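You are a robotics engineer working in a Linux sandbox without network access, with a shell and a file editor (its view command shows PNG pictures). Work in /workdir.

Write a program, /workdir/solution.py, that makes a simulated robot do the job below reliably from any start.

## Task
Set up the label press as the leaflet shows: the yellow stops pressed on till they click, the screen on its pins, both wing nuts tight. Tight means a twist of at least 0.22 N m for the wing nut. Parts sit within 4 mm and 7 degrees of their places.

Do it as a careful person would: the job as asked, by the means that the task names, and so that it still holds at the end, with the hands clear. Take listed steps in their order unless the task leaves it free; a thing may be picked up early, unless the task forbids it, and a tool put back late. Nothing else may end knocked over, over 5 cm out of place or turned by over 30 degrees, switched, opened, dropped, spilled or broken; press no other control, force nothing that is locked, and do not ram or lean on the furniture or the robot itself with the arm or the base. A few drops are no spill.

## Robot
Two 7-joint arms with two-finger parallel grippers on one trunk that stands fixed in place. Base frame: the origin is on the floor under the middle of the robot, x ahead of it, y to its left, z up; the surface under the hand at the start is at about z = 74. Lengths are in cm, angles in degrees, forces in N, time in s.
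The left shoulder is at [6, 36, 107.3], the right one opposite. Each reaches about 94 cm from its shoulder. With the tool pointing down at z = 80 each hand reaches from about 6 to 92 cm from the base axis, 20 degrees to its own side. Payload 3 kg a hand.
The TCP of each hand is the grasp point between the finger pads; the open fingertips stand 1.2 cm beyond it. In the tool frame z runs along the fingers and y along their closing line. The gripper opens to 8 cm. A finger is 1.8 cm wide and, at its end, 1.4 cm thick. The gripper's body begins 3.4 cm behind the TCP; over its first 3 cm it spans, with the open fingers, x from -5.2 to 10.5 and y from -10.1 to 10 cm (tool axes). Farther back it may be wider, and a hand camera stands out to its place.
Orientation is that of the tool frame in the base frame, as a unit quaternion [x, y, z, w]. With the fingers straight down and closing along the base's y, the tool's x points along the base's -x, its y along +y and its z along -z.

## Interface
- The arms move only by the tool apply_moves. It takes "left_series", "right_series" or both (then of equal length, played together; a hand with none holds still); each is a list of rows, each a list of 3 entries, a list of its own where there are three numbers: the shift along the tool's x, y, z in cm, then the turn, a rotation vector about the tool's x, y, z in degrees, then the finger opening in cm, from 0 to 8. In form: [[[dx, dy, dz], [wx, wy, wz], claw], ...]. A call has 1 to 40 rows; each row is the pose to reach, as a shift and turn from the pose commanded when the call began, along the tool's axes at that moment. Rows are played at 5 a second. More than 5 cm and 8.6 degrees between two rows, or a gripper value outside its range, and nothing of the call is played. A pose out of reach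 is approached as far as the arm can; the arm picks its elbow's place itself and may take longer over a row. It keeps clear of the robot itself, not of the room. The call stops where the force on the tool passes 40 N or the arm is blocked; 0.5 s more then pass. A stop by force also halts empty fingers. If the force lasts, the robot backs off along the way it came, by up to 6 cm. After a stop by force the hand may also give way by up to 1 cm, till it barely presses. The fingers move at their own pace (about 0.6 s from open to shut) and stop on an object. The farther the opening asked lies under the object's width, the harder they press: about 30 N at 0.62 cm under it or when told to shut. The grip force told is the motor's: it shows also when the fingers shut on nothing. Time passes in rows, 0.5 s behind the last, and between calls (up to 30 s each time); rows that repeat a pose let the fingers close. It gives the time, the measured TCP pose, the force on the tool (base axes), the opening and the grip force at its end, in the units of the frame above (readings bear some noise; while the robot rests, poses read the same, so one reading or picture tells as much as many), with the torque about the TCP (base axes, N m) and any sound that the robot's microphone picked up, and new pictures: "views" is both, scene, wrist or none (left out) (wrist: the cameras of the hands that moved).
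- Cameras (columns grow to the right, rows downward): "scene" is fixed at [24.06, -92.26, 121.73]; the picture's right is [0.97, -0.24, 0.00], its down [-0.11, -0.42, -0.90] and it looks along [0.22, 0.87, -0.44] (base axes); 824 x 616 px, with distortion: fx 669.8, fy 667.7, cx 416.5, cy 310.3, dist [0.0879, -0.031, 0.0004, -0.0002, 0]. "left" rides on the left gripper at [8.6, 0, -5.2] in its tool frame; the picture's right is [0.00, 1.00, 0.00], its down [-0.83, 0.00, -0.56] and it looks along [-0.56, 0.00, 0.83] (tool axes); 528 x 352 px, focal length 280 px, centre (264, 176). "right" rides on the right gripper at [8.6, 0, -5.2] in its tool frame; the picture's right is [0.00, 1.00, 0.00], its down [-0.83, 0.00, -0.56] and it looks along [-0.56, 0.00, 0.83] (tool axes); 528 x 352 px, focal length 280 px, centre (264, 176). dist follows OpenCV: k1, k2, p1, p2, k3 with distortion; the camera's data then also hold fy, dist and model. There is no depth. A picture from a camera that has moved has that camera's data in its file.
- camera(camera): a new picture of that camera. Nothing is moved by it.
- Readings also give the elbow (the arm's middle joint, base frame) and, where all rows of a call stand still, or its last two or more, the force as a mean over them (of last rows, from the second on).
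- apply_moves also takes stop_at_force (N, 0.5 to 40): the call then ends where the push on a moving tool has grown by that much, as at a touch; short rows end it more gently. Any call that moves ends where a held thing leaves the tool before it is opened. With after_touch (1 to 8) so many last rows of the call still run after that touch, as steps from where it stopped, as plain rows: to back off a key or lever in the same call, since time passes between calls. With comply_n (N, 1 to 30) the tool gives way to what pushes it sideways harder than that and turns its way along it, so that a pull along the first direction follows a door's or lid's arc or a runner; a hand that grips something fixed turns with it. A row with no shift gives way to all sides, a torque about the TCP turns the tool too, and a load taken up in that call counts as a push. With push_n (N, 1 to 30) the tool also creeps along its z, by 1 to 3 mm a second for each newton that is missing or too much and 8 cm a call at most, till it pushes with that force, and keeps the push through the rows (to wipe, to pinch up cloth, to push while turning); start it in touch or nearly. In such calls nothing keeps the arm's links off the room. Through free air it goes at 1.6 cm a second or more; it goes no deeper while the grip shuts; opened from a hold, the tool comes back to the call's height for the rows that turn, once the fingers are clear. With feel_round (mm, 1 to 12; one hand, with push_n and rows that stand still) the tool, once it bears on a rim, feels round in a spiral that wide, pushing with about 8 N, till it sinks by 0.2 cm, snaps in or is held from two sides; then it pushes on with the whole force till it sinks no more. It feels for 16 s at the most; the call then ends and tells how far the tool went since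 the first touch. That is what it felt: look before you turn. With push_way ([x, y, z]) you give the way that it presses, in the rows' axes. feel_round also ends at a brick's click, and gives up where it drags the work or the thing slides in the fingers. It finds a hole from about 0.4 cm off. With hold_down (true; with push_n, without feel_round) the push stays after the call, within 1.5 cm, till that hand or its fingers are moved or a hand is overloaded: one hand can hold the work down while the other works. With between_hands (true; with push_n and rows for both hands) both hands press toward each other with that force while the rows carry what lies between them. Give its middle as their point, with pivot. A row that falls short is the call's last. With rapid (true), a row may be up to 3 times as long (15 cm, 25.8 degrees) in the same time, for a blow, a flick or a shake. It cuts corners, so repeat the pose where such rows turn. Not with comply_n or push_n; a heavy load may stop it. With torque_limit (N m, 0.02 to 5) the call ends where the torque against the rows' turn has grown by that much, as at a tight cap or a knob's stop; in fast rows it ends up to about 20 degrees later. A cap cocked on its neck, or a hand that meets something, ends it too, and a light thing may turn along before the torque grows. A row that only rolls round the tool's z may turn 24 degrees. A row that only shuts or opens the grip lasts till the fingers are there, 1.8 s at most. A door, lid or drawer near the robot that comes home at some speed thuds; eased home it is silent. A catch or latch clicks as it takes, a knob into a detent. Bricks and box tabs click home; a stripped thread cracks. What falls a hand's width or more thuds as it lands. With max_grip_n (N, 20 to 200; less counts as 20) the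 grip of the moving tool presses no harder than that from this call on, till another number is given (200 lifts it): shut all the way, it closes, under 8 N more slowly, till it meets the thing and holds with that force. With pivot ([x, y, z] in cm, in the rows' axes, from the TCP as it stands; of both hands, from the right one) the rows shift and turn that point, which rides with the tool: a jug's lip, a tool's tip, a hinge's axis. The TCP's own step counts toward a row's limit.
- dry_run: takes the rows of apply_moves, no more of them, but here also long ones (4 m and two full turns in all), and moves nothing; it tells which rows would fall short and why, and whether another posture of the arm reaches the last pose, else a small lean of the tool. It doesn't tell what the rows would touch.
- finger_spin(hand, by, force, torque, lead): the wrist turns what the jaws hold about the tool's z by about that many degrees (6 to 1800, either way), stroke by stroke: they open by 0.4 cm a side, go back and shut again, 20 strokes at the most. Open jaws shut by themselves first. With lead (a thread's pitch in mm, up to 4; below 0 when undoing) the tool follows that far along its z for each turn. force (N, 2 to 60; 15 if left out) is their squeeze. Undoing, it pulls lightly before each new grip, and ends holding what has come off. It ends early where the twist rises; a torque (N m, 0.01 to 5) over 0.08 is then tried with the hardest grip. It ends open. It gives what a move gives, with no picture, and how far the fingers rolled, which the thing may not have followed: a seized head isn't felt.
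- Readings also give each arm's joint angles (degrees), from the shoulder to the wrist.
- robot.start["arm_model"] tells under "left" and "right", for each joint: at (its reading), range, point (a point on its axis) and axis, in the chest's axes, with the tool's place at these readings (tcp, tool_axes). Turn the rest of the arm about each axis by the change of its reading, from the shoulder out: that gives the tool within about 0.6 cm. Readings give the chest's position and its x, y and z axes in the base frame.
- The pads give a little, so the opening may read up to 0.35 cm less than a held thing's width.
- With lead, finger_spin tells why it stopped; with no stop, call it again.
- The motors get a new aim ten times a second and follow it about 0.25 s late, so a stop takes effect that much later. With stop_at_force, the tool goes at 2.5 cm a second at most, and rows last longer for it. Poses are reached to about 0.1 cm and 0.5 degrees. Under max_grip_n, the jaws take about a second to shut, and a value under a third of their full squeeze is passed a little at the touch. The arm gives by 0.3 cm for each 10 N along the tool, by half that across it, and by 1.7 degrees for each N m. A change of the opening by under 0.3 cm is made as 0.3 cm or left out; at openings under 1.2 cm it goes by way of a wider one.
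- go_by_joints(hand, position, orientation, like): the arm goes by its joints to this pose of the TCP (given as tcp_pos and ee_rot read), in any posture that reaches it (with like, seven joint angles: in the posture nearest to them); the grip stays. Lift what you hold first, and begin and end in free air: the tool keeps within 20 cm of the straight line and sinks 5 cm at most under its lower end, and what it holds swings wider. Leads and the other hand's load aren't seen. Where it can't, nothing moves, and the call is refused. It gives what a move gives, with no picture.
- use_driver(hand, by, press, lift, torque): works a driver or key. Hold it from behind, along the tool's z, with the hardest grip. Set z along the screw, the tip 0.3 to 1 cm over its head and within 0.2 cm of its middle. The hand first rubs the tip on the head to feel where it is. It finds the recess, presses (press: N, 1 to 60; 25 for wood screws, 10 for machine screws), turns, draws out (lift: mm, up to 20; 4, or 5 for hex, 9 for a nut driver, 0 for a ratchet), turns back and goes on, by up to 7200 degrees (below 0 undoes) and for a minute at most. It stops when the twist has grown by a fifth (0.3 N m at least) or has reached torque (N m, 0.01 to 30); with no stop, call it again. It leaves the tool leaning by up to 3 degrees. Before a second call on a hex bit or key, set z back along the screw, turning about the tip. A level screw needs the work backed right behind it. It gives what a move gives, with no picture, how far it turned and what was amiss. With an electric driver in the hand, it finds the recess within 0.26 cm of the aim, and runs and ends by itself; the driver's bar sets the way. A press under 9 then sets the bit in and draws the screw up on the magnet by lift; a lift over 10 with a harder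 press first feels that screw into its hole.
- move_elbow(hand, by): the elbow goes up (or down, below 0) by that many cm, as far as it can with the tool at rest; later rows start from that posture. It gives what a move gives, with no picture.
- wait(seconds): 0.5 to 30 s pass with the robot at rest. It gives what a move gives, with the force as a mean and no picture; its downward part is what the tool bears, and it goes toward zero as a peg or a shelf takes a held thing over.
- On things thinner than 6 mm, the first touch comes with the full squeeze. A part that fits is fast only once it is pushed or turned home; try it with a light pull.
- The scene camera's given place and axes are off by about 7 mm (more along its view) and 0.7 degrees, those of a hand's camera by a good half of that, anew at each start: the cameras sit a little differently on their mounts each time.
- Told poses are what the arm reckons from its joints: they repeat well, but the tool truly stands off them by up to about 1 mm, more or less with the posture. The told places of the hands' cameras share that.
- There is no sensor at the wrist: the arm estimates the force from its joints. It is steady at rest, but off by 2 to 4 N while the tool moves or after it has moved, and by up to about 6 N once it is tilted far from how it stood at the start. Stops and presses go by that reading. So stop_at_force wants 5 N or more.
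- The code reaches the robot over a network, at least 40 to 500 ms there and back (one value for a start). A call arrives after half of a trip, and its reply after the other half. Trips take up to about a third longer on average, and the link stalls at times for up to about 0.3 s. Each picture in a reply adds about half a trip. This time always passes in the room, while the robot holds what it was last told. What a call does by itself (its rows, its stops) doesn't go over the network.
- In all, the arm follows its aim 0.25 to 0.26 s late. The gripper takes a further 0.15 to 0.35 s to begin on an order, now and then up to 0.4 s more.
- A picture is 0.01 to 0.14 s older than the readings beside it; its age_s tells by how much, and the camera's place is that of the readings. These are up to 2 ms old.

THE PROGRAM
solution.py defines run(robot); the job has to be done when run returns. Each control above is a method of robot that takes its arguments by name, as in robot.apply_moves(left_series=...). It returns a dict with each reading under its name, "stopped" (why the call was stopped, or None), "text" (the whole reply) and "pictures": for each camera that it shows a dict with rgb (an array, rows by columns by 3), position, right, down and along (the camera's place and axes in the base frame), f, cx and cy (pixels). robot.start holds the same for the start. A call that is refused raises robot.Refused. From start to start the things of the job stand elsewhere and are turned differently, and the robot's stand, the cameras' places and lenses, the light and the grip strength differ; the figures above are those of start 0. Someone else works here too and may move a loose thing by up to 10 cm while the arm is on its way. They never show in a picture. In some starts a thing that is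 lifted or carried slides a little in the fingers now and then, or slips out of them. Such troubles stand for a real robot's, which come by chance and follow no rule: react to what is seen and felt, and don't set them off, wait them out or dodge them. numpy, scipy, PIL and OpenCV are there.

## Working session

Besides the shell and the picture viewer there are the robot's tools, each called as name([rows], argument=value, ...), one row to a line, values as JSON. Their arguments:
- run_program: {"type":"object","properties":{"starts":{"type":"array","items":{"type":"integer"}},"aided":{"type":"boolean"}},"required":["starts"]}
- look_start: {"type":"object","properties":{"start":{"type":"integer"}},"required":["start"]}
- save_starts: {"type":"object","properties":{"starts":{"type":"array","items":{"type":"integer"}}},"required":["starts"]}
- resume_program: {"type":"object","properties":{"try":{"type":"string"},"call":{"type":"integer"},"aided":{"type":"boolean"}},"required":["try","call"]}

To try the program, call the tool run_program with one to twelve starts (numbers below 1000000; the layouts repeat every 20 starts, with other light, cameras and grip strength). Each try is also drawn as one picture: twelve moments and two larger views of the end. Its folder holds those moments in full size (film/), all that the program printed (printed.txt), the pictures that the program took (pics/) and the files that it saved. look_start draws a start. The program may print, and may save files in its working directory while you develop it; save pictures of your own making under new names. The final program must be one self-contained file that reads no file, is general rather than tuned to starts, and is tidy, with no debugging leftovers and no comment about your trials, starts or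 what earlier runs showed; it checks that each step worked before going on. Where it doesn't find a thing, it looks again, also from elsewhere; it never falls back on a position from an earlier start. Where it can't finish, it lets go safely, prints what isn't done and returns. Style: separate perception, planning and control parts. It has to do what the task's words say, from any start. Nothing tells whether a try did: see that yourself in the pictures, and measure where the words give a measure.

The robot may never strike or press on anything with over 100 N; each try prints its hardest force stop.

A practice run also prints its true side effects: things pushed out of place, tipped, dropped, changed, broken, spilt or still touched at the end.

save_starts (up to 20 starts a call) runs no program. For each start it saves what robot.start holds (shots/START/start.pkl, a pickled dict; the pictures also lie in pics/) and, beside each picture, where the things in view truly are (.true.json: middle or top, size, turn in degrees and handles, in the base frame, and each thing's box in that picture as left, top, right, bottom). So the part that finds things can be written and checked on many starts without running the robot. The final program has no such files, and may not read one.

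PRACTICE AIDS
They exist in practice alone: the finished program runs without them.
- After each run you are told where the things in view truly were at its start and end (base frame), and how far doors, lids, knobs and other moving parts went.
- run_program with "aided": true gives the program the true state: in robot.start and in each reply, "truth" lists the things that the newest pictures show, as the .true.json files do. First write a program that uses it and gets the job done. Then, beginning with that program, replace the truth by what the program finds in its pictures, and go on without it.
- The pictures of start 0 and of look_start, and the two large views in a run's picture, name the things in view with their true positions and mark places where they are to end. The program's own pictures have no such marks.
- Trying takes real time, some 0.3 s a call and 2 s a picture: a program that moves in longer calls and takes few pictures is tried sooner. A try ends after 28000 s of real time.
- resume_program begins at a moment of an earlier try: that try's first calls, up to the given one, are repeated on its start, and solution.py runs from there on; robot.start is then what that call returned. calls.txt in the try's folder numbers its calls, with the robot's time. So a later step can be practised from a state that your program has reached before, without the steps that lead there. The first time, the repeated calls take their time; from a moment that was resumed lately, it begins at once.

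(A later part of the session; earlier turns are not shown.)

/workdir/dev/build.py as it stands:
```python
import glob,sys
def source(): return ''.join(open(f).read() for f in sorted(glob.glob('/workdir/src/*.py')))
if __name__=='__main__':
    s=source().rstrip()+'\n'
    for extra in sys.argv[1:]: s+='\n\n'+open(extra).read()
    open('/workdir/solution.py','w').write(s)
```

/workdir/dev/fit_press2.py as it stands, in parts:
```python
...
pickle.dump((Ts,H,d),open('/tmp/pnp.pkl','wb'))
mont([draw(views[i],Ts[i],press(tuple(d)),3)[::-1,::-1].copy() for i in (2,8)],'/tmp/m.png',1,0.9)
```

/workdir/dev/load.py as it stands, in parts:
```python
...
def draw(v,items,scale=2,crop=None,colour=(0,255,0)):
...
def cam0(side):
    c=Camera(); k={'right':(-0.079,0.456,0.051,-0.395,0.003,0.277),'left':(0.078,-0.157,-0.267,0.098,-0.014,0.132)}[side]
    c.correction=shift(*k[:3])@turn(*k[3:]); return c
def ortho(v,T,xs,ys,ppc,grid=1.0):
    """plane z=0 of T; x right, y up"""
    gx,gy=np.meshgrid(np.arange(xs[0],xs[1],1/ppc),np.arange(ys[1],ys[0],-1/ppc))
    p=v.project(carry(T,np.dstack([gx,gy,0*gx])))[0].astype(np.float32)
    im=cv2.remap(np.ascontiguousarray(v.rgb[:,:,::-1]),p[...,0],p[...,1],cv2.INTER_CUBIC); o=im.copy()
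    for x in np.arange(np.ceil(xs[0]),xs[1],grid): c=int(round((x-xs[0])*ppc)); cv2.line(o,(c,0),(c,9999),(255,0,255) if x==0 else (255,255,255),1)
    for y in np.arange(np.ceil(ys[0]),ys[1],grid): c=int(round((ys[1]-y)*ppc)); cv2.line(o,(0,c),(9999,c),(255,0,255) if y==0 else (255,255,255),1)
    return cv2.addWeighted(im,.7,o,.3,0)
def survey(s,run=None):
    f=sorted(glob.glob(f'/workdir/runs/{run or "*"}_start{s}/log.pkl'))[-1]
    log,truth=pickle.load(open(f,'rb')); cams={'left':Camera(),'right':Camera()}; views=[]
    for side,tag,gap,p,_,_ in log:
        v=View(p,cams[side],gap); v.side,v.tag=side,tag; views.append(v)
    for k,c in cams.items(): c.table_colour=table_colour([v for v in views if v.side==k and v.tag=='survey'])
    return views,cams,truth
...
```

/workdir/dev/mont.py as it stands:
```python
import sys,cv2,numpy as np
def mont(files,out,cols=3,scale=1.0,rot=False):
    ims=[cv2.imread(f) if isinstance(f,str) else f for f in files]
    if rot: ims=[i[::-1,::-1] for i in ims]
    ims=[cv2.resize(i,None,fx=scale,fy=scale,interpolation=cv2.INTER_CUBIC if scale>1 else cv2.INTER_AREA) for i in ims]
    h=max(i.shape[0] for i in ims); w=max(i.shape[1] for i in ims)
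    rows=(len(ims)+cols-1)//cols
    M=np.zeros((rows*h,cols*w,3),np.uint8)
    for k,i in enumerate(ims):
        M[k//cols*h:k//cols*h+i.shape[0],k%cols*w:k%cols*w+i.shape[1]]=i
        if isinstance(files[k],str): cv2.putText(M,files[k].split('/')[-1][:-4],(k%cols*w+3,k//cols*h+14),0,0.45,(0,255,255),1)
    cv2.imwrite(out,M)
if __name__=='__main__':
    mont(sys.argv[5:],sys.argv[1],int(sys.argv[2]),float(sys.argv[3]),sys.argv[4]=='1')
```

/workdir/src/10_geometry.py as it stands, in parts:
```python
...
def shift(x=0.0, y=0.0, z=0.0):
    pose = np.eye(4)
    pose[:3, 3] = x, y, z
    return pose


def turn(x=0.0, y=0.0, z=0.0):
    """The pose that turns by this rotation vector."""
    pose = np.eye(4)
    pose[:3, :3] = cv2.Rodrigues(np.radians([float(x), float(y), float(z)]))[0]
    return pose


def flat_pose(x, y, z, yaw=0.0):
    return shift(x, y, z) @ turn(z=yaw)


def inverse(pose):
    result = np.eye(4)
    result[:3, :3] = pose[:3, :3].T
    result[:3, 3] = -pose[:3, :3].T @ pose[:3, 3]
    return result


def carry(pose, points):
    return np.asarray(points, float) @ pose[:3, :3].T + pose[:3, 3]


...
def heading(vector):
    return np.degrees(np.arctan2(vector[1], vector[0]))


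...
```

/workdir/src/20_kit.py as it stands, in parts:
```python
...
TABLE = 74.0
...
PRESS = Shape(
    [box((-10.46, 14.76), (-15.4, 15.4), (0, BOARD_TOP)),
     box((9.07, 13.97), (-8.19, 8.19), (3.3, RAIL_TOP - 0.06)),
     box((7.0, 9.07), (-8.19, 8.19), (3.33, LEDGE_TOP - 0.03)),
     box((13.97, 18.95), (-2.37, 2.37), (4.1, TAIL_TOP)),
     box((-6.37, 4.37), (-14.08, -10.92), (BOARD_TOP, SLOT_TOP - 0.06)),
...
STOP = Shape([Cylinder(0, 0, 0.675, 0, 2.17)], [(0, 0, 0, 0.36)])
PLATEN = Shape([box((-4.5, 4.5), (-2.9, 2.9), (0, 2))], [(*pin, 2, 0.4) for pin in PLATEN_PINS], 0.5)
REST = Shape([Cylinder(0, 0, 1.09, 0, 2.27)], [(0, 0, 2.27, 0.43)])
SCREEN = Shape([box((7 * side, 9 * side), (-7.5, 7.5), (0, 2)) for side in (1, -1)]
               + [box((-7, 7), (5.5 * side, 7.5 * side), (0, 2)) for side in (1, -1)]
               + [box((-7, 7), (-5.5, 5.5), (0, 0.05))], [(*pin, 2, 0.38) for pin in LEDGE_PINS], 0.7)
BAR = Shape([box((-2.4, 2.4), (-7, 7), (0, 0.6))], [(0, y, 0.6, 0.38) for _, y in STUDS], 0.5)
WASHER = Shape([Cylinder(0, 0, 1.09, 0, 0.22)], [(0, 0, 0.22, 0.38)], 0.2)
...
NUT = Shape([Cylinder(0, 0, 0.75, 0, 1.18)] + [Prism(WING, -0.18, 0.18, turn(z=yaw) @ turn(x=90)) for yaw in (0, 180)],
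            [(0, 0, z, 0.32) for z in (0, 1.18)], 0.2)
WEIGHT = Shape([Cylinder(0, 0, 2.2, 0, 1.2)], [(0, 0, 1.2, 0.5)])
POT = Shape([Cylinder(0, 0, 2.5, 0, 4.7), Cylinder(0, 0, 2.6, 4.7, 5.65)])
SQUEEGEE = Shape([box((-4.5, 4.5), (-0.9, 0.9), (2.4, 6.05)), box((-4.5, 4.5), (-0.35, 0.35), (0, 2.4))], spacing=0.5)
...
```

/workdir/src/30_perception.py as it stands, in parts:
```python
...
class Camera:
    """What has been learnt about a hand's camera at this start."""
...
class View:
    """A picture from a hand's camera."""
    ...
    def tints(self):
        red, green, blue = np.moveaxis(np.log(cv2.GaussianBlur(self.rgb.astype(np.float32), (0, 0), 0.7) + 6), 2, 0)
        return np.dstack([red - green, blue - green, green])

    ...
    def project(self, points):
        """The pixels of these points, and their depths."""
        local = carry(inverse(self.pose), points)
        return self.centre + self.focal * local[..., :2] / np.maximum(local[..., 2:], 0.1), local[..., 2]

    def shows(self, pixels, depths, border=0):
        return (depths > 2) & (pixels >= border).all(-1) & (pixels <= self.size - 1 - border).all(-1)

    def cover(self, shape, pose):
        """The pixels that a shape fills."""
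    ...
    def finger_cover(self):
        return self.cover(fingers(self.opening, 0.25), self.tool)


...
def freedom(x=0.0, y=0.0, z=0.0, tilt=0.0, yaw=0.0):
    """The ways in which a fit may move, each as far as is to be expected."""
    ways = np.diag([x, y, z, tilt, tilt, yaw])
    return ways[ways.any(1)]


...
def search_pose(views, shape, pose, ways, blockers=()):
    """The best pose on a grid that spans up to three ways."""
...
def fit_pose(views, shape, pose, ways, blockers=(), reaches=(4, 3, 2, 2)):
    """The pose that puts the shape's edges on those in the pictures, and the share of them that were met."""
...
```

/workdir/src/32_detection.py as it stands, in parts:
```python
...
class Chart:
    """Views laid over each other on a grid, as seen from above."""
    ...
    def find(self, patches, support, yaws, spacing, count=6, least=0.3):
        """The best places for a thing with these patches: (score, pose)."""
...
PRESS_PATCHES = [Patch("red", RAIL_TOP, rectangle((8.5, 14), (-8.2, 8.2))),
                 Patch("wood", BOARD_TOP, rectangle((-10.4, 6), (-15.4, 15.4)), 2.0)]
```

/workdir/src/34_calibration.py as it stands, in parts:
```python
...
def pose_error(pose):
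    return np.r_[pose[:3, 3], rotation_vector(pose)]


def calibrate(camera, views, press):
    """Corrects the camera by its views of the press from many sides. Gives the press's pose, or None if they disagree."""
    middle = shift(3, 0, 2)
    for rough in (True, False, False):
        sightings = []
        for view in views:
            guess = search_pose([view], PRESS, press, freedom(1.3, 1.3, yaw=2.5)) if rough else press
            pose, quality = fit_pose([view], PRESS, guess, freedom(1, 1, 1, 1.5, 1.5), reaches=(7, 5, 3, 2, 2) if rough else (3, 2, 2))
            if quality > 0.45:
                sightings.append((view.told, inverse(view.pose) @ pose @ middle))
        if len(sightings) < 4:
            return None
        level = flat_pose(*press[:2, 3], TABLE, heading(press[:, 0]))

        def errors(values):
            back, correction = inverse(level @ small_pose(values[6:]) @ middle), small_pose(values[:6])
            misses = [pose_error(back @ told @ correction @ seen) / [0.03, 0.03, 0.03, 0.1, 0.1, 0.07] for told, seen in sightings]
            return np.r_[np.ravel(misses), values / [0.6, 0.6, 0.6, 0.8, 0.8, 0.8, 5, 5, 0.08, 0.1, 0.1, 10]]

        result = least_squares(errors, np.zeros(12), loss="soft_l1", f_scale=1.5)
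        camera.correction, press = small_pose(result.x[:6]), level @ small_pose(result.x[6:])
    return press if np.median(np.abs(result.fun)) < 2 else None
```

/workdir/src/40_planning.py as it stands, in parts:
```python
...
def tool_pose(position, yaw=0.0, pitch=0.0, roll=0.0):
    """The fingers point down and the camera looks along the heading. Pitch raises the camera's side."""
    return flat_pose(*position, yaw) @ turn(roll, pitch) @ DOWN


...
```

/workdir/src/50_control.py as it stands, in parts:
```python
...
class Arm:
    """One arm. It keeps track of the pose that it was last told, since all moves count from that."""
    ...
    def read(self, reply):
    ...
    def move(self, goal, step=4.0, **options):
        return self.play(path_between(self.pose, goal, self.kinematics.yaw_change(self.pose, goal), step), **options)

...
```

```bash
cd /workdir; cat > dev/prep.py <<'E'
exec(open('/workdir/dev/load.py').read())
out={}
for s in range(20):
    views,cams,truth=survey(s); sv=[v for v in views if v.tag=='survey']
    f=Chart(sv,(20,-45),(100,30),0.5).find(PRESS_PATCHES,TABLE,np.arange(-45,46,3),20); P=f[0][1]; Q={}
    for k,c in cams.items(): Q[k]=calibrate(c,[v for v in views if v.side==k and v.tag=='tour'],P)
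    if any(q is None for q in Q.values()): print(s,'FAIL',Q,sum(v.tag=='tour' for v in views)); Q={k:(q if q is not None else P) for k,q in Q.items()}
    P=flat_pose(*(Q['left'][:2,3]+Q['right'][:2,3])/2,TABLE,np.mean([heading(q[:,0]) for q in Q.values()]))
    for k,c in cams.items(): c.bias=shift(*(P[:3,3]-Q[k][:3,3]))
    out[s]=(P,{k:(c.correction,c.bias,c.table_colour) for k,c in cams.items()})
    print(s,round(float(f[0][0]),2),P[:2,3].round(1),round(heading(P[:,0]),1),'bias',cams['left'].bias[:3,3].round(2),cams['right'].bias[2,3].round(2),'dyaw',round(heading(Q['left'][:,0])-heading(Q['right'][:,0]),2),'max corr',np.abs([pose_error(c.correction) for c in cams.values()]).max(0).round(1),sum(v.tag=='tour' for v in views))
pickle.dump(out,open('/workdir/dev/calib.pkl','wb'))
E
python3 dev/prep.py
cat >> dev/load.py <<'E'
def ready(s):
    views,cams,truth=survey(s); P,c=pickle.load(open('/workdir/dev/calib.pkl','rb'))[s]
    for k in cams: cams[k].correction,cams[k].bias,_=c[k]
    for v in views:
        for k in('finger_cover',): v.__dict__.pop(k,None)
    return views,cams,truth,P
E
```

```text
0 0.82 [42.  -2.9] -0.0 bias [-0.08 -0.04 -0.02] 0.06 dyaw -0.15 max corr [0.1 0.4 0.3 0.4 0.1 0.3] 12
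1 0.83 [57. -3.] 0.0 bias [-0.08 -0.06 -0.04] 0.07 dyaw 0.0 max corr [0.2 0.2 0.4 0.2 0.2 0.1] 12
2 0.85 [ 52. -13.] -0.0 bias [ 0.06 -0.01 -0.07] -0.02 dyaw -0.21 max corr [0.6 0.3 0.2 0.4 0.4 0.2] 12
3 0.8 [42.  2.] 0.0 bias [ 0.03  0.03 -0.  ] 0.03 dyaw -0.25 max corr [0.3 0.3 0.7 0.3 0.3 0.2] 12
4 0.79 [42. -8.] 0.0 bias [-0.03 -0.04 -0.  ] 0.01 dyaw -0.21 max corr [0.4 0.5 0.5 0.3 0.4 0.3] 12
5 FAIL {'left': None, 'right': array([[ 1.   , -0.003,  0.002, 42.025],
       [ 0.003,  1.   ,  0.002,  2.048],
       [-0.002, -0.002,  1.   , 74.059],
       [ 0.   ,  0.   ,  0.   ,  1.   ]])} 12
5 0.8 [42.  2.] 0.1 bias [0.01 0.02 0.  ] -0.06 dyaw -0.16 max corr [0.3 0.1 0.1 0.2 0.2 0. ] 12
6 FAIL {'left': array([[ 1.   ,  0.002,  0.   , 57.003],
       [-0.002,  1.   , -0.   ,  7.085],
       [-0.   ,  0.   ,  1.   , 74.03 ],
       [ 0.   ,  0.   ,  0.   ,  1.   ]]), 'right': None} 12
6 0.82 [57.   6.8] -0.1 bias [-0.   -0.29 -0.03] 0.0 dyaw -0.13 max corr [0.2 0.1 0.2 0.1 0.  0.1] 12
7 FAIL {'left': None, 'right': array([[ 1.   , -0.001,  0.001, 47.083],
       [ 0.001,  1.   ,  0.001,  2.035],
       [-0.001, -0.001,  1.   , 73.996],
       [ 0.   ,  0.   ,  0.   ,  1.   ]])} 12
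7 0.84 [47.5  2. ] 0.0 bias [-0.46  0.02  0.  ] 0.0 dyaw -0.06 max corr [0.5 0.  0.2 0.5 0.3 0.4] 12
8 0.82 [52.  2.] -0.0 bias [-0.    0.02 -0.01] -0.06 dyaw -0.27 max corr [0.1 0.4 0.4 0.4 0.5 0.4] 12
9 0.83 [ 57.1 -12.9] -0.0 bias [0.03 0.03 0.  ] -0.02 dyaw -0.21 max corr [0.2 0.2 0.2 0.3 0.1 0. ] 12
10 0.84 [42.1 -3. ] -0.0 bias [ 0.06 -0.02 -0.02] -0.02 dyaw -0.18 max corr [0.2 0.2 1.  0.1 0.1 0.4] 12
11 0.83 [52.  -8.1] -0.1 bias [ 0.05 -0.08 -0.03] 0.04 dyaw -0.19 max corr [0.1 0.1 0.4 0.7 0.3 0.3] 12
12 FAIL {'left': None, 'right': array([[ 1.   , -0.002,  0.001, 61.911],
       [ 0.002,  1.   ,  0.001,  2.007],
       [-0.001, -0.001,  1.   , 73.998],
       [ 0.   ,  0.   ,  0.   ,  1.   ]])} 12
12 0.82 [62.2  2.3] 0.1 bias [-0.29 -0.25  0.  ] 0.0 dyaw -0.12 max corr [0.1 0.  0.1 0.2 0.1 0.4] 12
13 0.84 [ 52. -13.] 0.1 bias [-0.02 -0.02  0.01] -0.02 dyaw 0.22 max corr [0.2 0.3 0.5 0.2 0.2 0.2] 12
14 0.83 [ 52. -13.] -0.1 bias [-0.05 -0.05  0.  ] -0.03 dyaw -0.06 max corr [0.4 0.1 0.3 0.4 0.2 0.3] 12
15 0.84 [47.  2.] 0.0 bias [-0.03 -0.05 -0.01] -0.03 dyaw -0.22 max corr [0.1 0.3 0.5 0.3 0.1 0.4] 12
16 0.84 [52. -8.] -0.0 bias [0.07 0.01 0.01] 0.01 dyaw -0.2 max corr [0.2 0.3 0.2 0.4 0.2 0.4] 12
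17 0.82 [47. -3.] -0.1 bias [-0.    0.04  0.01] -0.04 dyaw -0.11 max corr [0.4 0.4 0.5 0.3 0.1 0.1] 12
18 0.83 [47.  2.] 0.0 bias [ 0.06 -0.03 -0.04] -0.01 dyaw -0.2 max corr [0.2 0.3 0.3 0.2 0.4 0.1] 12
19 FAIL {'left': array([[  1.   ,  -0.   ,  -0.   ,  52.059],
       [  0.   ,   1.   ,   0.   , -12.967],
       [  0.   ,  -0.   ,   1.   ,  74.024],
       [  0.   ,   0.   ,   0.   ,   1.   ]]), 'right': None} 12
19 0.83 [ 52. -13.] 0.0 bias [-0.03 -0.02 -0.02] 0.0 dyaw 0.01 max corr [0.5 0.4 0.3 0.1 0.1 0.1] 12
```

```bash
cd /workdir; cat > /tmp/c1.py <<'E'
exec(open('/workdir/dev/load.py').read())
C=pickle.load(open('/workdir/dev/calib.pkl','rb')); names={}
for s in range(20):
    log,truth=pickle.load(open(sorted(glob.glob(f'/workdir/runs/*_start{s}/log.pkl'))[-1],'rb')); P=C[s][0]
    hard=[]
    for t in truth:
        c=carry(inverse(P),t.get('centre',t.get('top'))); names.setdefault(t['name'],[]).append(np.r_[c,t.get('yaw',0)-heading(P[:,0]),t.get('size',[0,0,0])])
        if c[0]>10 and abs(c[1])<22 and t['name'].split()[-1] in('stop','nut','rest','counterweight','pot','squeegee'): hard.append((t['name'].split()[-1],c[:2].round(1).tolist(),round(t['yaw']-heading(P[:,0]))))
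    print(s,hard)
for k,v in names.items():
    v=np.array(v); print(k,len(v),v.min(0)[:4].round(1),v.max(0)[:4].round(1),v[0,4:])
E
python3 /tmp/c1.py
```

```text
0 [('pot', [17.9, 15.0], -179), ('stop', [16.6, -1.5], -72)]
1 [('nut', [20.2, -19.9], 178)]
2 []
3 [('rest', [17.0, -7.6], 146), ('counterweight', [18.8, 13.6], 121)]
4 [('stop', [16.1, -11.1], -74)]
5 [('nut', [17.5, -8.5], -54)]
6 []
7 []
8 [('rest', [20.0, -19.9], 66)]
9 []
10 [('stop', [27.9, -16.6], -29)]
11 []
12 [('stop', [18.2, -16.6], 156)]
13 [('rest', [19.8, 4.0], 178)]
14 [('rest', [19.1, -21.4], 149), ('rest', [18.4, -4.0], -162)]
15 [('rest', [17.4, -10.4], 10), ('stop', [16.1, -14.1], -104)]
16 [('stop', [18.9, -12.3], 72)]
17 []
18 [('stop', [10.7, -18.0], -37)]
19 [('counterweight', [17.2, 11.0], -70)]
white platen 20 [  -7.6   31.4    1.  -175.9] [ 27.   53.5   1.  168. ] [5.8 9.  2. ]
rubber screen rest 40 [ -15.   -51.7    1.1 -178. ] [ 25.7   4.    1.1 177.9] [2.2 2.1 2.3]
printing screen 20 [  -1.2   23.3    1.  -102.9] [ 18.7  32.7   1.  101.9] [15. 18.  2.]
clamp bar 20 [  10.1  -31.8    1.5 -104. ] [ 23.6 -23.2   1.5 -76. ] [14.   4.8  0.6]
thick washer 40 [   8.3  -48.3    1.3 -104. ] [ 19.7 -34.5   1.3 -76. ] [2.2 2.1 0.2]
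counterweight 40 [ -18.3  -21.9    0.6 -177. ] [ 19.4  55.2   0.6 177.9] [4.4 4.4 1.2]
squeegee 20 [ -15.4  -52.5    0.9 -174. ] [ 30.4 -11.    3.  178. ] [1.8 9.  6.1]
ink pot 20 [ -15.6   15.     2.8 -179. ] [ 22.9  52.7   2.8 172. ] [5.2 5.2 5.7]
yellow lay stop 60 [ -16.6  -54.6    0.7 -176. ] [ 31.7   4.7   0.7 179.9] [1.4 1.3 2.2]
wing nut 40 [ -14.5  -47.1    0.7 -173.9] [ 20.2   8.1   0.7 178. ] [4.  1.5 2.1]
slotted block 3 [  0.5 -38.6   1.5 -90. ] [  0.5 -38.5   1.5 -90. ] [ 5.6 10.8  3.1]
yellow-lidded ink tub 1 [  40.5  -52.1    5.2 -125. ] [  40.5  -52.1    5.2 -125. ] [10.3 10.3 10.5]
hinged press rail 1 [11.6 -0.1  4.5  0. ] [11.6 -0.1  4.5  0. ] [0. 0. 0.]
label press leaflet 2 [ 34.1  -9.6  13.3 -93. ] [ 36.2  -2.5  13.3 -88. ] [42.  19.3 26.5]
black-lidded ink tub 1 [ 41.5  49.    5.2 -65. ] [ 41.5  49.    5.2 -65. ] [10.3 10.3 10.5]
```

```bash
cd /workdir; cat > /tmp/c1.py <<'E'
exec(open('/workdir/dev/load.py').read())
ims=[]
for s,k in ((5,'left'),(6,'right'),(7,'left'),(12,'left'),(19,'right'),(10,'left')):
    views,cams,truth=survey(s); sv=[v for v in views if v.tag=='survey']
    P=Chart(sv,(20,-45),(100,30),0.5).find(PRESS_PATCHES,TABLE,np.arange(-45,46,3),20)[0][1]; print(s,P[:2,3],heading(P[:,0]))
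    for i,v in enumerate([v for v in views if v.side==k and v.tag=='tour']):
        g=search_pose([v],PRESS,P,freedom(1.3,1.3,yaw=2.5)); T,q=fit_pose([v],PRESS,g,freedom(1,1,1,1.5,1.5),reaches=(7,5,3,2,2))
        print('  ',pose_error(inverse(P)@g)[[0,1,5]].round(2),pose_error(inverse(P)@T).round(2),round(q,2))
        if i==2: ims.append(draw(v,[(PRESS,T)],1.45))
mont(ims[:4],'/tmp/m.png',2)
E
python3 /tmp/c1.py
```

```text
5 [42.  2.] 0.0
   [-1.17 -0.39 -0.42] [-1.22 -0.25 -0.02 -1.55  1.68 -0.64] 0.29
   [ 0.39  0.26 -0.36] [ 0.5   0.27 -0.19  0.54 -2.02 -0.35] 0.18
   [-1.04  0.39 -0.36] [-0.48  0.32 -0.51 -0.97  1.1  -0.45] 0.35
   [0.13 0.39 0.25] [ 0.2   0.35 -0.2   0.71  0.12  0.54] 0.25
   [0.65 0.39 0.  ] [ 0.71  0.39 -1.05 -0.08 -0.11 -0.06] 0.85
   [ 0.39  0.78 -0.25] [ 0.37  0.36 -0.32  0.83  0.2  -0.19] 0.25
6 [57.   6.5] 0.0
   [-0.65  0.   -0.42] [-0.69  0.04  0.05 -0.39  0.43 -0.02] 0.27
   [-0.91  0.39 -0.36] [-0.55  0.28 -0.22 -1.09  0.33 -0.49] 0.29
   [-0.65  1.04 -0.36] [-0.42  1.   -0.35  1.04 -0.83  0.11] 0.33
   [-0.26  0.91 -0.5 ] [-0.34  1.13 -0.41  1.52  1.5   0.31] 0.4
   [-0.26  0.91 -0.83] [-0.22  0.55 -1.03 -0.24 -0.22  0.19] 0.88
   [-0.26  0.    0.  ] [-0.29  0.04 -0.13 -0.67 -0.36  0.27] 0.28
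7 [48.  2.] 0.0
   [0.   0.   0.83] [-0.21  0.32  0.65 -0.1  -0.09 -0.29] 0.82
   [0.13 0.39 0.36] [-0.41  0.38  0.53 -1.03  1.46 -0.33] 0.31
   [ 0.52 -1.04 -0.36] [ 0.08 -0.61  0.42  0.13 -0.56  0.46] 0.34
   [-0.39 -0.52 -1.5 ] [-0.32 -0.58  0.14 -1.52 -1.09 -1.43] 0.28
   [-1.04 -1.3   0.83] [-1.05 -0.87  0.63 -0.16  0.01 -0.29] 0.78
   [-1.3  -1.3  -0.25] [-1.37 -1.18  0.04 -0.62 -0.2  -0.2 ] 0.25
12 [62.5  2.5] 0.0
   [ 0.26 -0.13  0.83] [-0.09  0.26  0.82  0.33  0.01  0.24] 0.71
   [ 0.13 -0.13  1.07] [-0.45 -0.1   0.61 -0.95  1.5   0.33] 0.33
   [0.   0.13 0.36] [ 0.09  0.07 -0.06 -0.02  0.04  0.31] 0.34
   [ 0.13 -0.78  0.  ] [ 0.37 -0.57  0.89  0.08 -0.4   0.36] 0.85
   [ 0.13 -1.17  0.  ] [ 0.19 -1.23  0.36 -0.81 -1.74 -0.02] 0.53
   [-1.3  -0.65  0.  ] [-1.29 -0.64  0.03 -0.61  0.6  -0.06] 0.19
19 [ 52. -13.] 0.0
   [-0.65  0.13 -0.42] [-0.7   0.12  0.01 -0.32  2.33 -0.03] 0.26
   [-0.39  0.39 -0.36] [-0.25  0.37 -0.05 -1.14  0.42 -0.69] 0.31
   [-1.17  0.91 -0.36] [-0.38  0.77 -0.85 -0.36  0.14 -0.03] 0.88
   [-0.91  0.39 -0.5 ] [-0.91  0.5  -0.05  1.64  0.62 -0.03] 0.31
   [-0.65  0.   -0.83] [-0.63 -0.34 -0.9  -0.09 -0.17  0.03] 0.82
   [-0.26  0.    0.56] [-0.18 -0.02 -0.02  0.56 -0.26  0.35] 0.26
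10 [42.5 -3.5] 0.0
   [-0.39  0.13  0.83] [-0.44  0.21  0.33 -0.21 -0.04  0.3 ] 0.84
   [0.   0.26 0.36] [-0.4   0.23  0.29 -0.28 -0.25  0.14] 0.94
   [-0.39 -0.13  0.71] [-0.72  0.33  0.34 -0.34  0.19  0.15] 0.9
   [-0.78  0.52 -0.25] [-0.76  0.5   0.39 -0.12  0.33  0.17] 0.89
   [-0.65  0.39  0.83] [-0.73  0.55  0.33  0.02  0.08  0.32] 0.84
   [-0.65  0.52  0.5 ] [-0.48  0.71  0.34  0.19  0.15  0.22] 0.91
```

View /tmp/m.png

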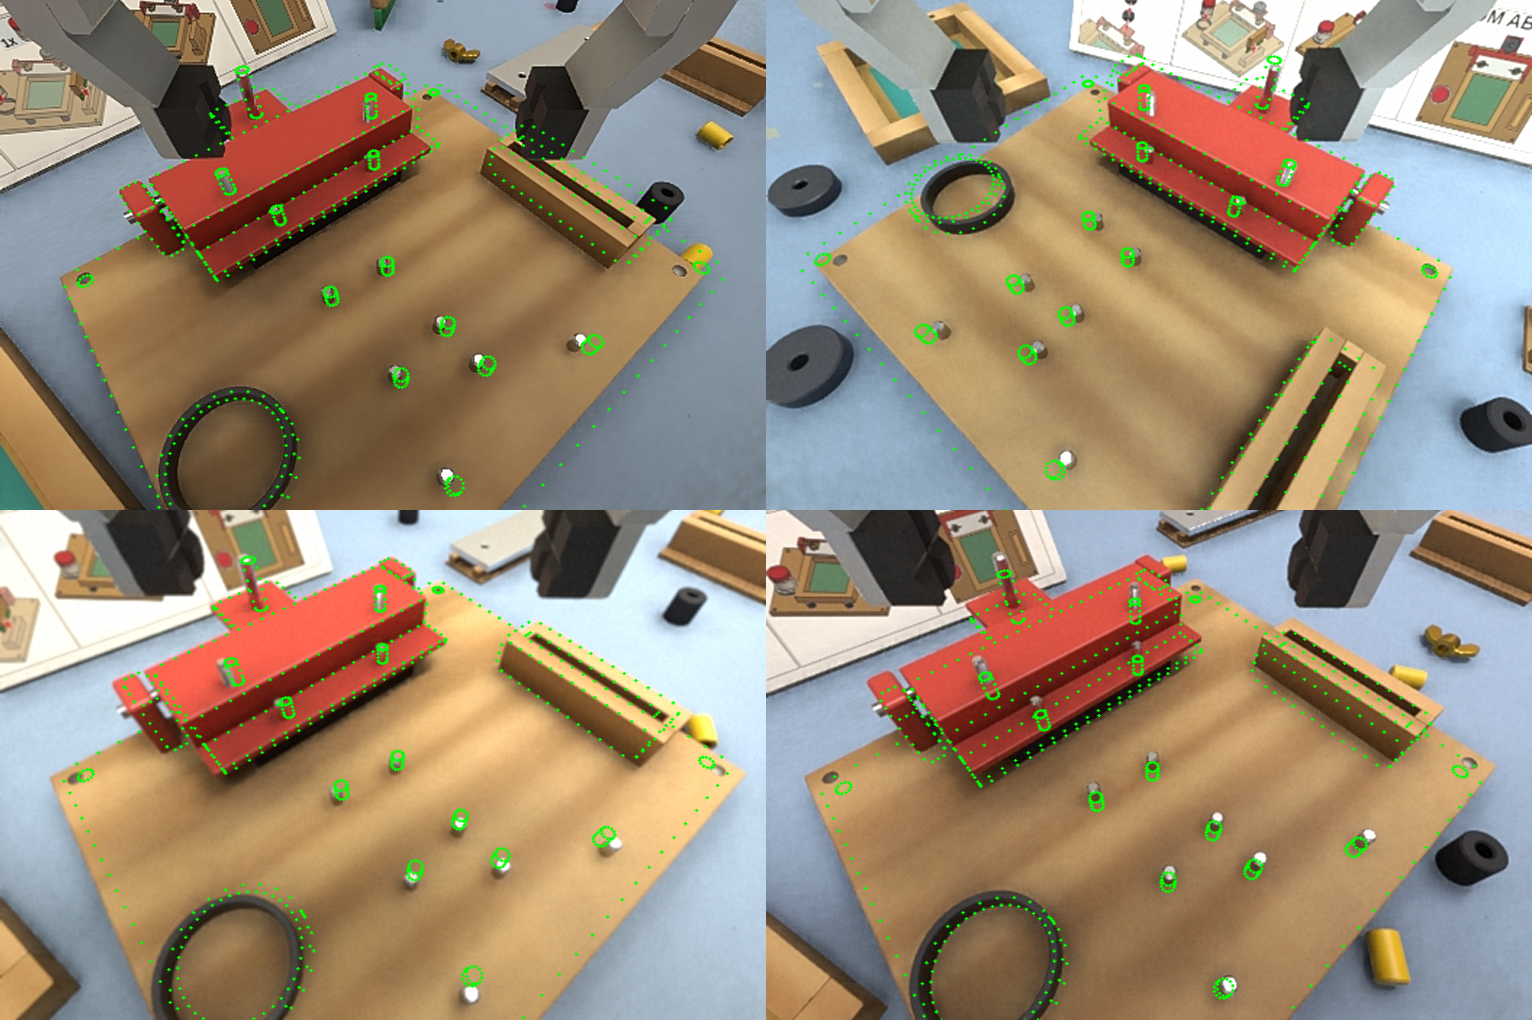

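```bash
cd /workdir; python3 - <<'E'
s=open('/workdir/src/34_calibration.py').read()
s=s.replace('''def calibrate(''','''def sight_press(view, press, rough):
    """Where a single view shows the press, or None."""
    for height in (0, -0.7, 0.7, -1.4, 1.4, -2.1, 2.1) if rough else (0,):
        guess = search_pose([view], PRESS, shift(z=height) @ press, freedom(1.8, 1.8, yaw=2.5)) if rough else press
        pose, quality = fit_pose([view], PRESS, guess, freedom(1, 1, 1, 1.5, 1.5), reaches=(7, 5, 3, 2, 2) if rough else (4, 2, 2))
        if quality > 0.6:
            return pose
    return None


def calibrate(''')
a=s.index("        sightings = []"); b=s.index("        if len(sightings) < 4")
s=s[:a]+'''        poses = [sight_press(view, press, rough) for view in views]
        sightings = [(view.told, inverse(view.pose) @ pose @ middle) for view, pose in zip(views, poses) if pose is not None]
'''+s[b:]
s=s.replace("[0.6, 0.6, 0.6, 0.8, 0.8, 0.8, 5","[0.6, 0.6, 1.0, 0.8, 0.8, 0.8, 5")
open('/workdir/src/34_calibration.py','w').write(s)
E
time python3 dev/prep.py | cut -c1-130
```

```text
0 0.82 [42.  -2.9] -0.0 bias [-0.08 -0.04 -0.02] 0.06 dyaw -0.15 max corr [0.1 0.4 0.3 0.4 0.1 0.3] 12
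1 0.83 [57. -3.] 0.0 bias [-0.08 -0.06 -0.04] 0.07 dyaw 0.0 max corr [0.2 0.2 0.4 0.2 0.2 0.1] 12
2 0.85 [ 52. -13.] -0.0 bias [ 0.06 -0.01 -0.07] -0.02 dyaw -0.21 max corr [0.6 0.3 0.2 0.4 0.4 0.2] 12
3 0.8 [42.  2.] -0.0 bias [ 0.03  0.03 -0.  ] 0.03 dyaw -0.24 max corr [0.3 0.3 0.7 0.3 0.3 0.2] 12
4 0.79 [42. -8.] 0.0 bias [-0.03 -0.04 -0.  ] 0.01 dyaw -0.2 max corr [0.4 0.5 0.5 0.3 0.4 0.3] 12
5 0.8 [42.  2.] 0.0 bias [-0.01  0.04 -0.05] -0.06 dyaw -0.27 max corr [0.3 0.9 1.  0.2 0.2 0. ] 12
6 0.82 [56.9  7.1] -0.0 bias [-0.09 -0.   -0.03] -0.02 dyaw -0.25 max corr [0.2 0.1 1.  0.4 0.  0.1] 12
7 0.84 [47.1  2. ] -0.0 bias [ 0.01  0.05 -0.01] 0.0 dyaw -0.21 max corr [0.5 0.8 0.5 0.5 0.3 0.4] 12
8 0.82 [52.  2.] -0.0 bias [-0.    0.02 -0.01] -0.06 dyaw -0.27 max corr [0.1 0.4 0.4 0.4 0.5 0.4] 12
9 0.83 [ 57.1 -12.9] -0.0 bias [0.03 0.03 0.  ] -0.01 dyaw -0.21 max corr [0.2 0.2 0.2 0.3 0.1 0. ] 12
10 0.84 [42.1 -3. ] -0.0 bias [ 0.06 -0.02 -0.02] -0.02 dyaw -0.18 max corr [0.2 0.2 1.  0.1 0.1 0.4] 12
11 0.83 [52.  -8.1] -0.1 bias [ 0.05 -0.08 -0.03] 0.04 dyaw -0.18 max corr [0.1 0.1 0.4 0.7 0.3 0.3] 12
12 0.82 [62.  2.] 0.0 bias [-0.08 -0.   -0.09] 0.0 dyaw -0.15 max corr [0.5 0.5 0.7 0.2 0.5 0.4] 12
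13 0.84 [ 52. -13.] 0.1 bias [-0.02 -0.02  0.01] -0.02 dyaw 0.22 max corr [0.2 0.3 0.5 0.2 0.2 0.2] 12
14 0.83 [ 52. -13.] -0.1 bias [-0.05 -0.05  0.  ] -0.03 dyaw -0.05 max corr [0.4 0.1 0.3 0.4 0.2 0.3] 12
15 0.84 [47.  2.] 0.0 bias [-0.03 -0.05 -0.01] -0.03 dyaw -0.22 max corr [0.1 0.3 0.5 0.3 0.1 0.4] 12
16 0.84 [52. -8.] -0.0 bias [0.07 0.01 0.01] 0.01 dyaw -0.19 max corr [0.2 0.3 0.2 0.4 0.2 0.4] 12
17 0.82 [47. -3.] -0.1 bias [0.   0.04 0.01] -0.04 dyaw -0.11 max corr [0.4 0.4 0.5 0.3 0.1 0.1] 12
18 0.83 [47.  2.] 0.0 bias [ 0.06 -0.03 -0.04] -0.01 dyaw -0.2 max corr [0.2 0.3 0.3 0.2 0.4 0.1] 12
19 0.83 [ 52.  -12.9] 0.0 bias [-0.11  0.03 -0.02] -0.01 dyaw -0.06 max corr [0.7 0.4 0.9 0.2 0.2 0.1] 12
real	1m19.323s
user	1m47.465s
sys	0m3.750s
```

```bash
cd /workdir; cat >> dev/load.py <<'E'
SH={'yellow lay stop':'stop','white platen':'platen','rubber screen rest':'rest','printing screen':'screen','clamp bar':'bar','thick washer':'washer','wing nut':'nut','counterweight':'weight','ink pot':'pot','squeegee':'squeegee'}
def true_pose(t):
    k=SH[t['name']]; x,y,z=t['centre']; a=t['yaw']; f=t['foot_top_z'][0]
    if k=='stop': return flat_pose(x,y,z,a)@turn(x=90)@shift(z=-1.09)
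    if k=='nut': return flat_pose(x,y,74.75,a)@turn(x=90)@shift(z=-1.03)
    return flat_pose(x,y,f,a+90)
E
cat > /tmp/c1.py <<'E'
exec(open('/workdir/dev/load.py').read())
shapes=dict(stop=STOP,platen=PLATEN,rest=REST,screen=SCREEN,bar=BAR,washer=WASHER,nut=NUT,weight=WEIGHT,pot=POT,squeegee=SQUEEGEE)
D={}; nuts=[]; ims=[]
for s in range(20):
    views,cams,truth,P=ready(s)
    for t in truth:
        if t['name'] not in SH: continue
        k=SH[t['name']]; T=true_pose(t)
        if k=='nut':
            nuts.append((t['tilt'],t['foot_top_z'][1]))
            vs=[v for v in views if v.shows(*v.project(T[:3,3]),20) and not v.finger_cover[tuple(v.project(T[:3,3])[0].astype(int)[::-1])]]
            vs.sort(key=lambda v:v.project(T[:3,3])[1])
            for v in vs[:2]: ims.append(ortho(v,flat_pose(*t['centre'],t['yaw']),(-3,3),(-2.5,2.5),21,9))
        if k in('screen','pot','squeegee'): continue
        for v in views[:12]:
            m=cv2.erode((v.cover(shapes[k],T)&~v.finger_cover&~v.cover(PRESS,P)).astype(np.uint8),np.ones((3,3)))>0
            if m.sum()>30: D.setdefault(k,[]).append(np.median(v.tints[m]-v.camera.table_colour,0))
for k,d in D.items(): print(k,len(d),*np.percentile(d,[0,5,25,50,75,95,100],axis=0).T.round(2),sep=' | ')
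import collections; print(collections.Counter(nuts)); mont(ims,'/tmp/m.png',12)
E
python3 /tmp/c1.py
```

```text
platen | 102 | [0.07 0.11 0.14 0.14 0.15 0.15 0.16] | [-0.21 -0.18 -0.18 -0.17 -0.16 -0.13 -0.08] | [-0.76 -0.26  0.17  0.32  0.4   0.47  0.57]
rest | 163 | [-0.    0.06  0.1   0.11  0.12  0.13  0.2 ] | [-0.12 -0.09 -0.08 -0.06 -0.04 -0.01  0.06] | [-2.02 -1.69 -1.36 -1.2  -1.02 -0.89 -0.74]
bar | 135 | [0.07 0.08 0.12 0.13 0.14 0.15 0.2 ] | [-0.2  -0.18 -0.17 -0.15 -0.12 -0.05 -0.03] | [-0.21  0.02  0.15  0.24  0.39  0.56  0.67]
washer | 154 | [0.07 0.08 0.13 0.15 0.16 0.18 0.19] | [-0.28 -0.22 -0.21 -0.17 -0.13 -0.06 -0.04] | [-0.29 -0.19 -0.13 -0.05  0.32  0.55  0.64]
weight | 160 | [-0.06  0.06  0.1   0.11  0.11  0.12  0.14] | [-0.09 -0.08 -0.07 -0.06 -0.06 -0.    0.08] | [-1.43 -1.14 -0.89 -0.66 -0.37 -0.22 -0.15]
stop | 210 | [0.09 0.15 0.26 0.3  0.31 0.32 0.32] | [-1.4  -1.35 -1.2  -1.12 -1.02 -0.82 -0.7 ] | [-0.63 -0.11  0.04  0.11  0.2   0.3   0.44]
nut | 161 | [0.07 0.11 0.23 0.32 0.34 0.37 0.39] | [-1.05 -1.01 -0.96 -0.89 -0.76 -0.31 -0.1 ] | [-0.63 -0.43 -0.22 -0.01  0.23  0.44  0.61]
Counter({(90, 75.5): 39, (90, 76.0): 1})
```

View /tmp/m.png

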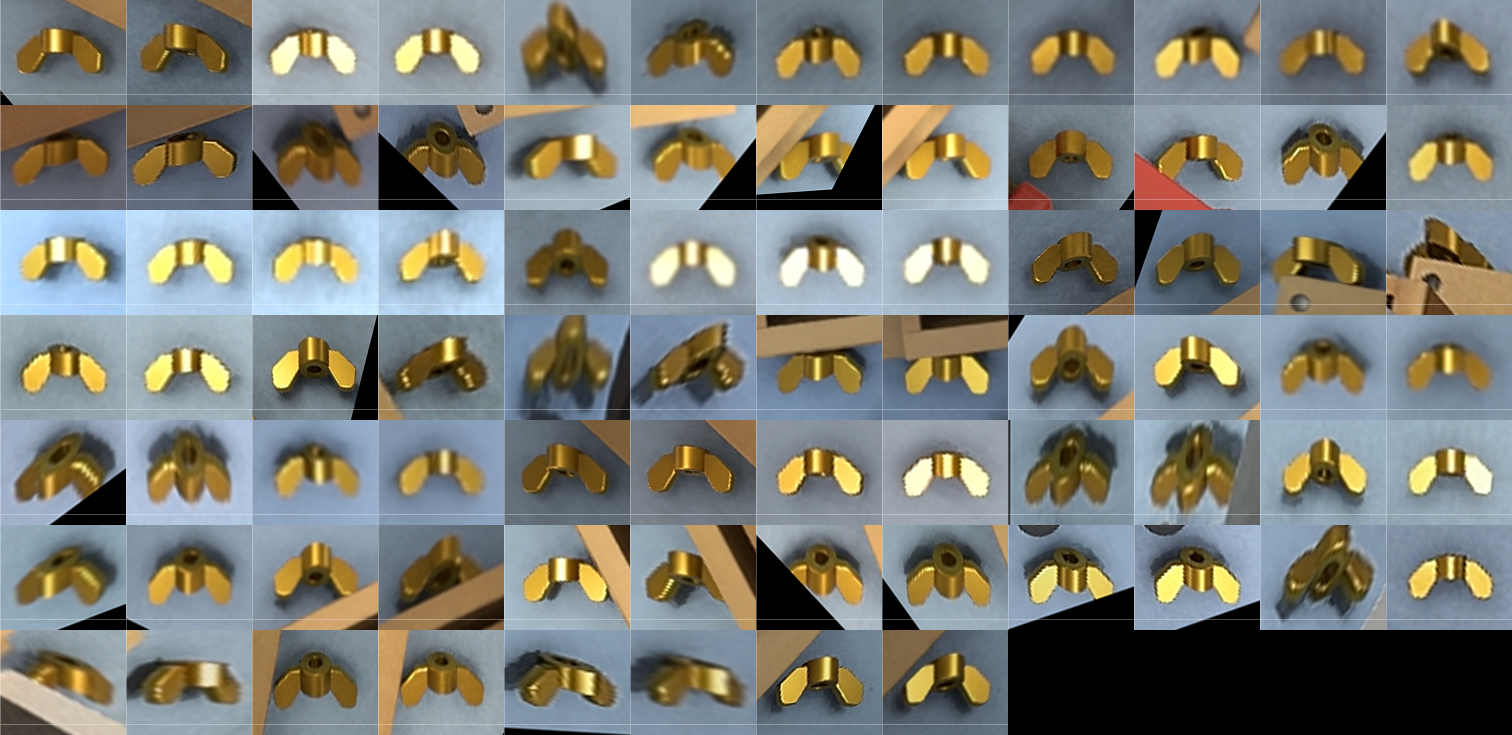

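```bash
cd /workdir; cat > dev/x_hand.py <<'E'
def run(robot):
    import pickle
    L,R=Arm(robot,'left'),Arm(robot,'right'); log=[]
    R.move(tool_pose((45,-25,104))); L.move(tool_pose((45,35,106)))
    # the right hand looks level along +y at the left hand
    R.move(tool_pose((45,-14,108),90,-50)); print(R.reply['text'][:80],R.measured[:3,3])
    for yaw,gap in ((0,8),(-90,8),(-90,0),(90,3)):
        L.opening=gap; L.move(tool_pose((45,14 if yaw==0 else 8,100),yaw))
        d=robot.camera(camera='right'); e=robot.camera(camera='left'); log.append((d['pictures']['right'],e['pictures']['left'],L.gap,L.measured.copy()))
    pickle.dump(log,open('hand.pkl','wb'))
E
python3 dev/build.py dev/x_hand.py
```

```text
(no output)
```

run_program(starts=[0])

```text
start 0: the program ran to its end; ended at 24 s after 15 calls; force stops 0; side effects: none; picture: runs/011_start0/film.png
truly, at the start (base frame, cm): white platen middle [53.4, 44.8, 75.0], turned 48.0 degrees; rubber screen rest middle [28.2, -19.6, 75.1], turned 96.0 degrees; rubber screen rest middle [30.8, -24.5, 75.1], turned -11.0 degrees; printing screen middle [49.6, 24.0, 75.0], turned -89.0 degrees; clamp bar middle [60.7, -26.2, 75.5], turned -91.0 degrees; thick washer middle [59.0, -37.4, 75.3], turned -91.0 degrees; counterweight middle [35.6, 23.4, 74.6], turned -146.0 degrees; thick washer middle [58.9, -42.8, 75.3], turned -91.0 degrees; counterweight middle [27.4, 22.7, 74.6], turned -141.0 degrees; squeegee middle [43.8, -30.6, 77.0], turned 18.0 degrees; ink pot middle [59.9, 12.1, 76.8], turned -179.0 degrees; yellow lay stop middle [58.6, -4.4, 74.7], turned -72.0 degrees; yellow lay stop middle [29.7, -13.3, 74.7], turned -126.0 degrees; yellow lay stop middle [29.8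, -6.6, 74.7], turned 64.0 degrees; wing nut middle [29.1, 4.0, 74.7], turned -63.0 degrees; wing nut middle [31.8, -45.5, 74.7], turned -65.0 degrees
truly, at the end (base frame, cm): white platen middle [53.4, 44.8, 75.0], turned 48.0 degrees; rubber screen rest middle [28.2, -19.6, 75.1], turned 96.0 degrees; rubber screen rest middle [30.8, -24.5, 75.1], turned -11.0 degrees; printing screen middle [49.6, 24.0, 75.0], turned -89.0 degrees; clamp bar middle [60.7, -26.2, 75.5], turned -91.0 degrees; thick washer middle [59.0, -37.4, 75.3], turned -91.0 degrees; counterweight middle [35.6, 23.4, 74.6], turned -146.0 degrees; thick washer middle [58.9, -42.8, 75.3], turned -91.0 degrees; counterweight middle [27.4, 22.7, 74.6], turned -141.0 degrees; squeegee middle [43.8, -30.6, 77.0], turned 18.0 degrees; ink pot middle [59.9, 12.1, 76.8], turned -179.0 degrees; yellow lay stop middle [29.7, -13.3, 74.7], turned -126.0 degrees; yellow lay stop middle [29.8, -6.6, 74.7], turned 64.0 degrees; wing nut middle [29.1, 4.0, 74.7], turned -63.0 degrees; wing nut middle [31.8, -45.5, 74.7], turned -65.0 degrees; hinged press rail middle [53.6, -3.0, 78.5], turned to -0.0 degrees (shut 0.0, open 35.0)
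truly, parts that move: hinged press rail turns from 0 (shut) to 35 (open) degrees: -0 at the start, -0 to -0 on the way, -0 at the end
t: 8.2
left_tcp_pos: [45.01, 34.97, 105.94]
left_ee_rot: [-0.001, 1.0, 0.0, -0.0 [ 44.98 -13.99 107.98]
```

```bash
cd /workdir; cat > /tmp/c1.py <<'E'
exec(open('/workdir/dev/load.py').read())
log=pickle.load(open('/workdir/runs/011_start0/hand.pkl','rb')); ims=[]
for i,(pr,pl,gap,meas) in enumerate(log):
    v=View(pr,cam0('right'),8); T=View(pl,Camera(),gap).tool
    print(carry(inverse(T),v.pose[:3,3]))
    # plane through the tool axis: right = tool x (or y), up = -tool z
    F=T@turn(x=-90) if i==0 else T@turn(z=90)@turn(x=-90)
    ims.append(ortho(v,F,(-13,13),(-2.5,17),30))
mont(ims,'/tmp/m.png',2)
E
python3 /tmp/c1.py
```

```text
[  0.083 -37.449  -5.316]
[-31.461  -0.203  -5.42 ]
[-31.461  -0.21   -5.42 ]
[31.442  0.024 -5.291]
```

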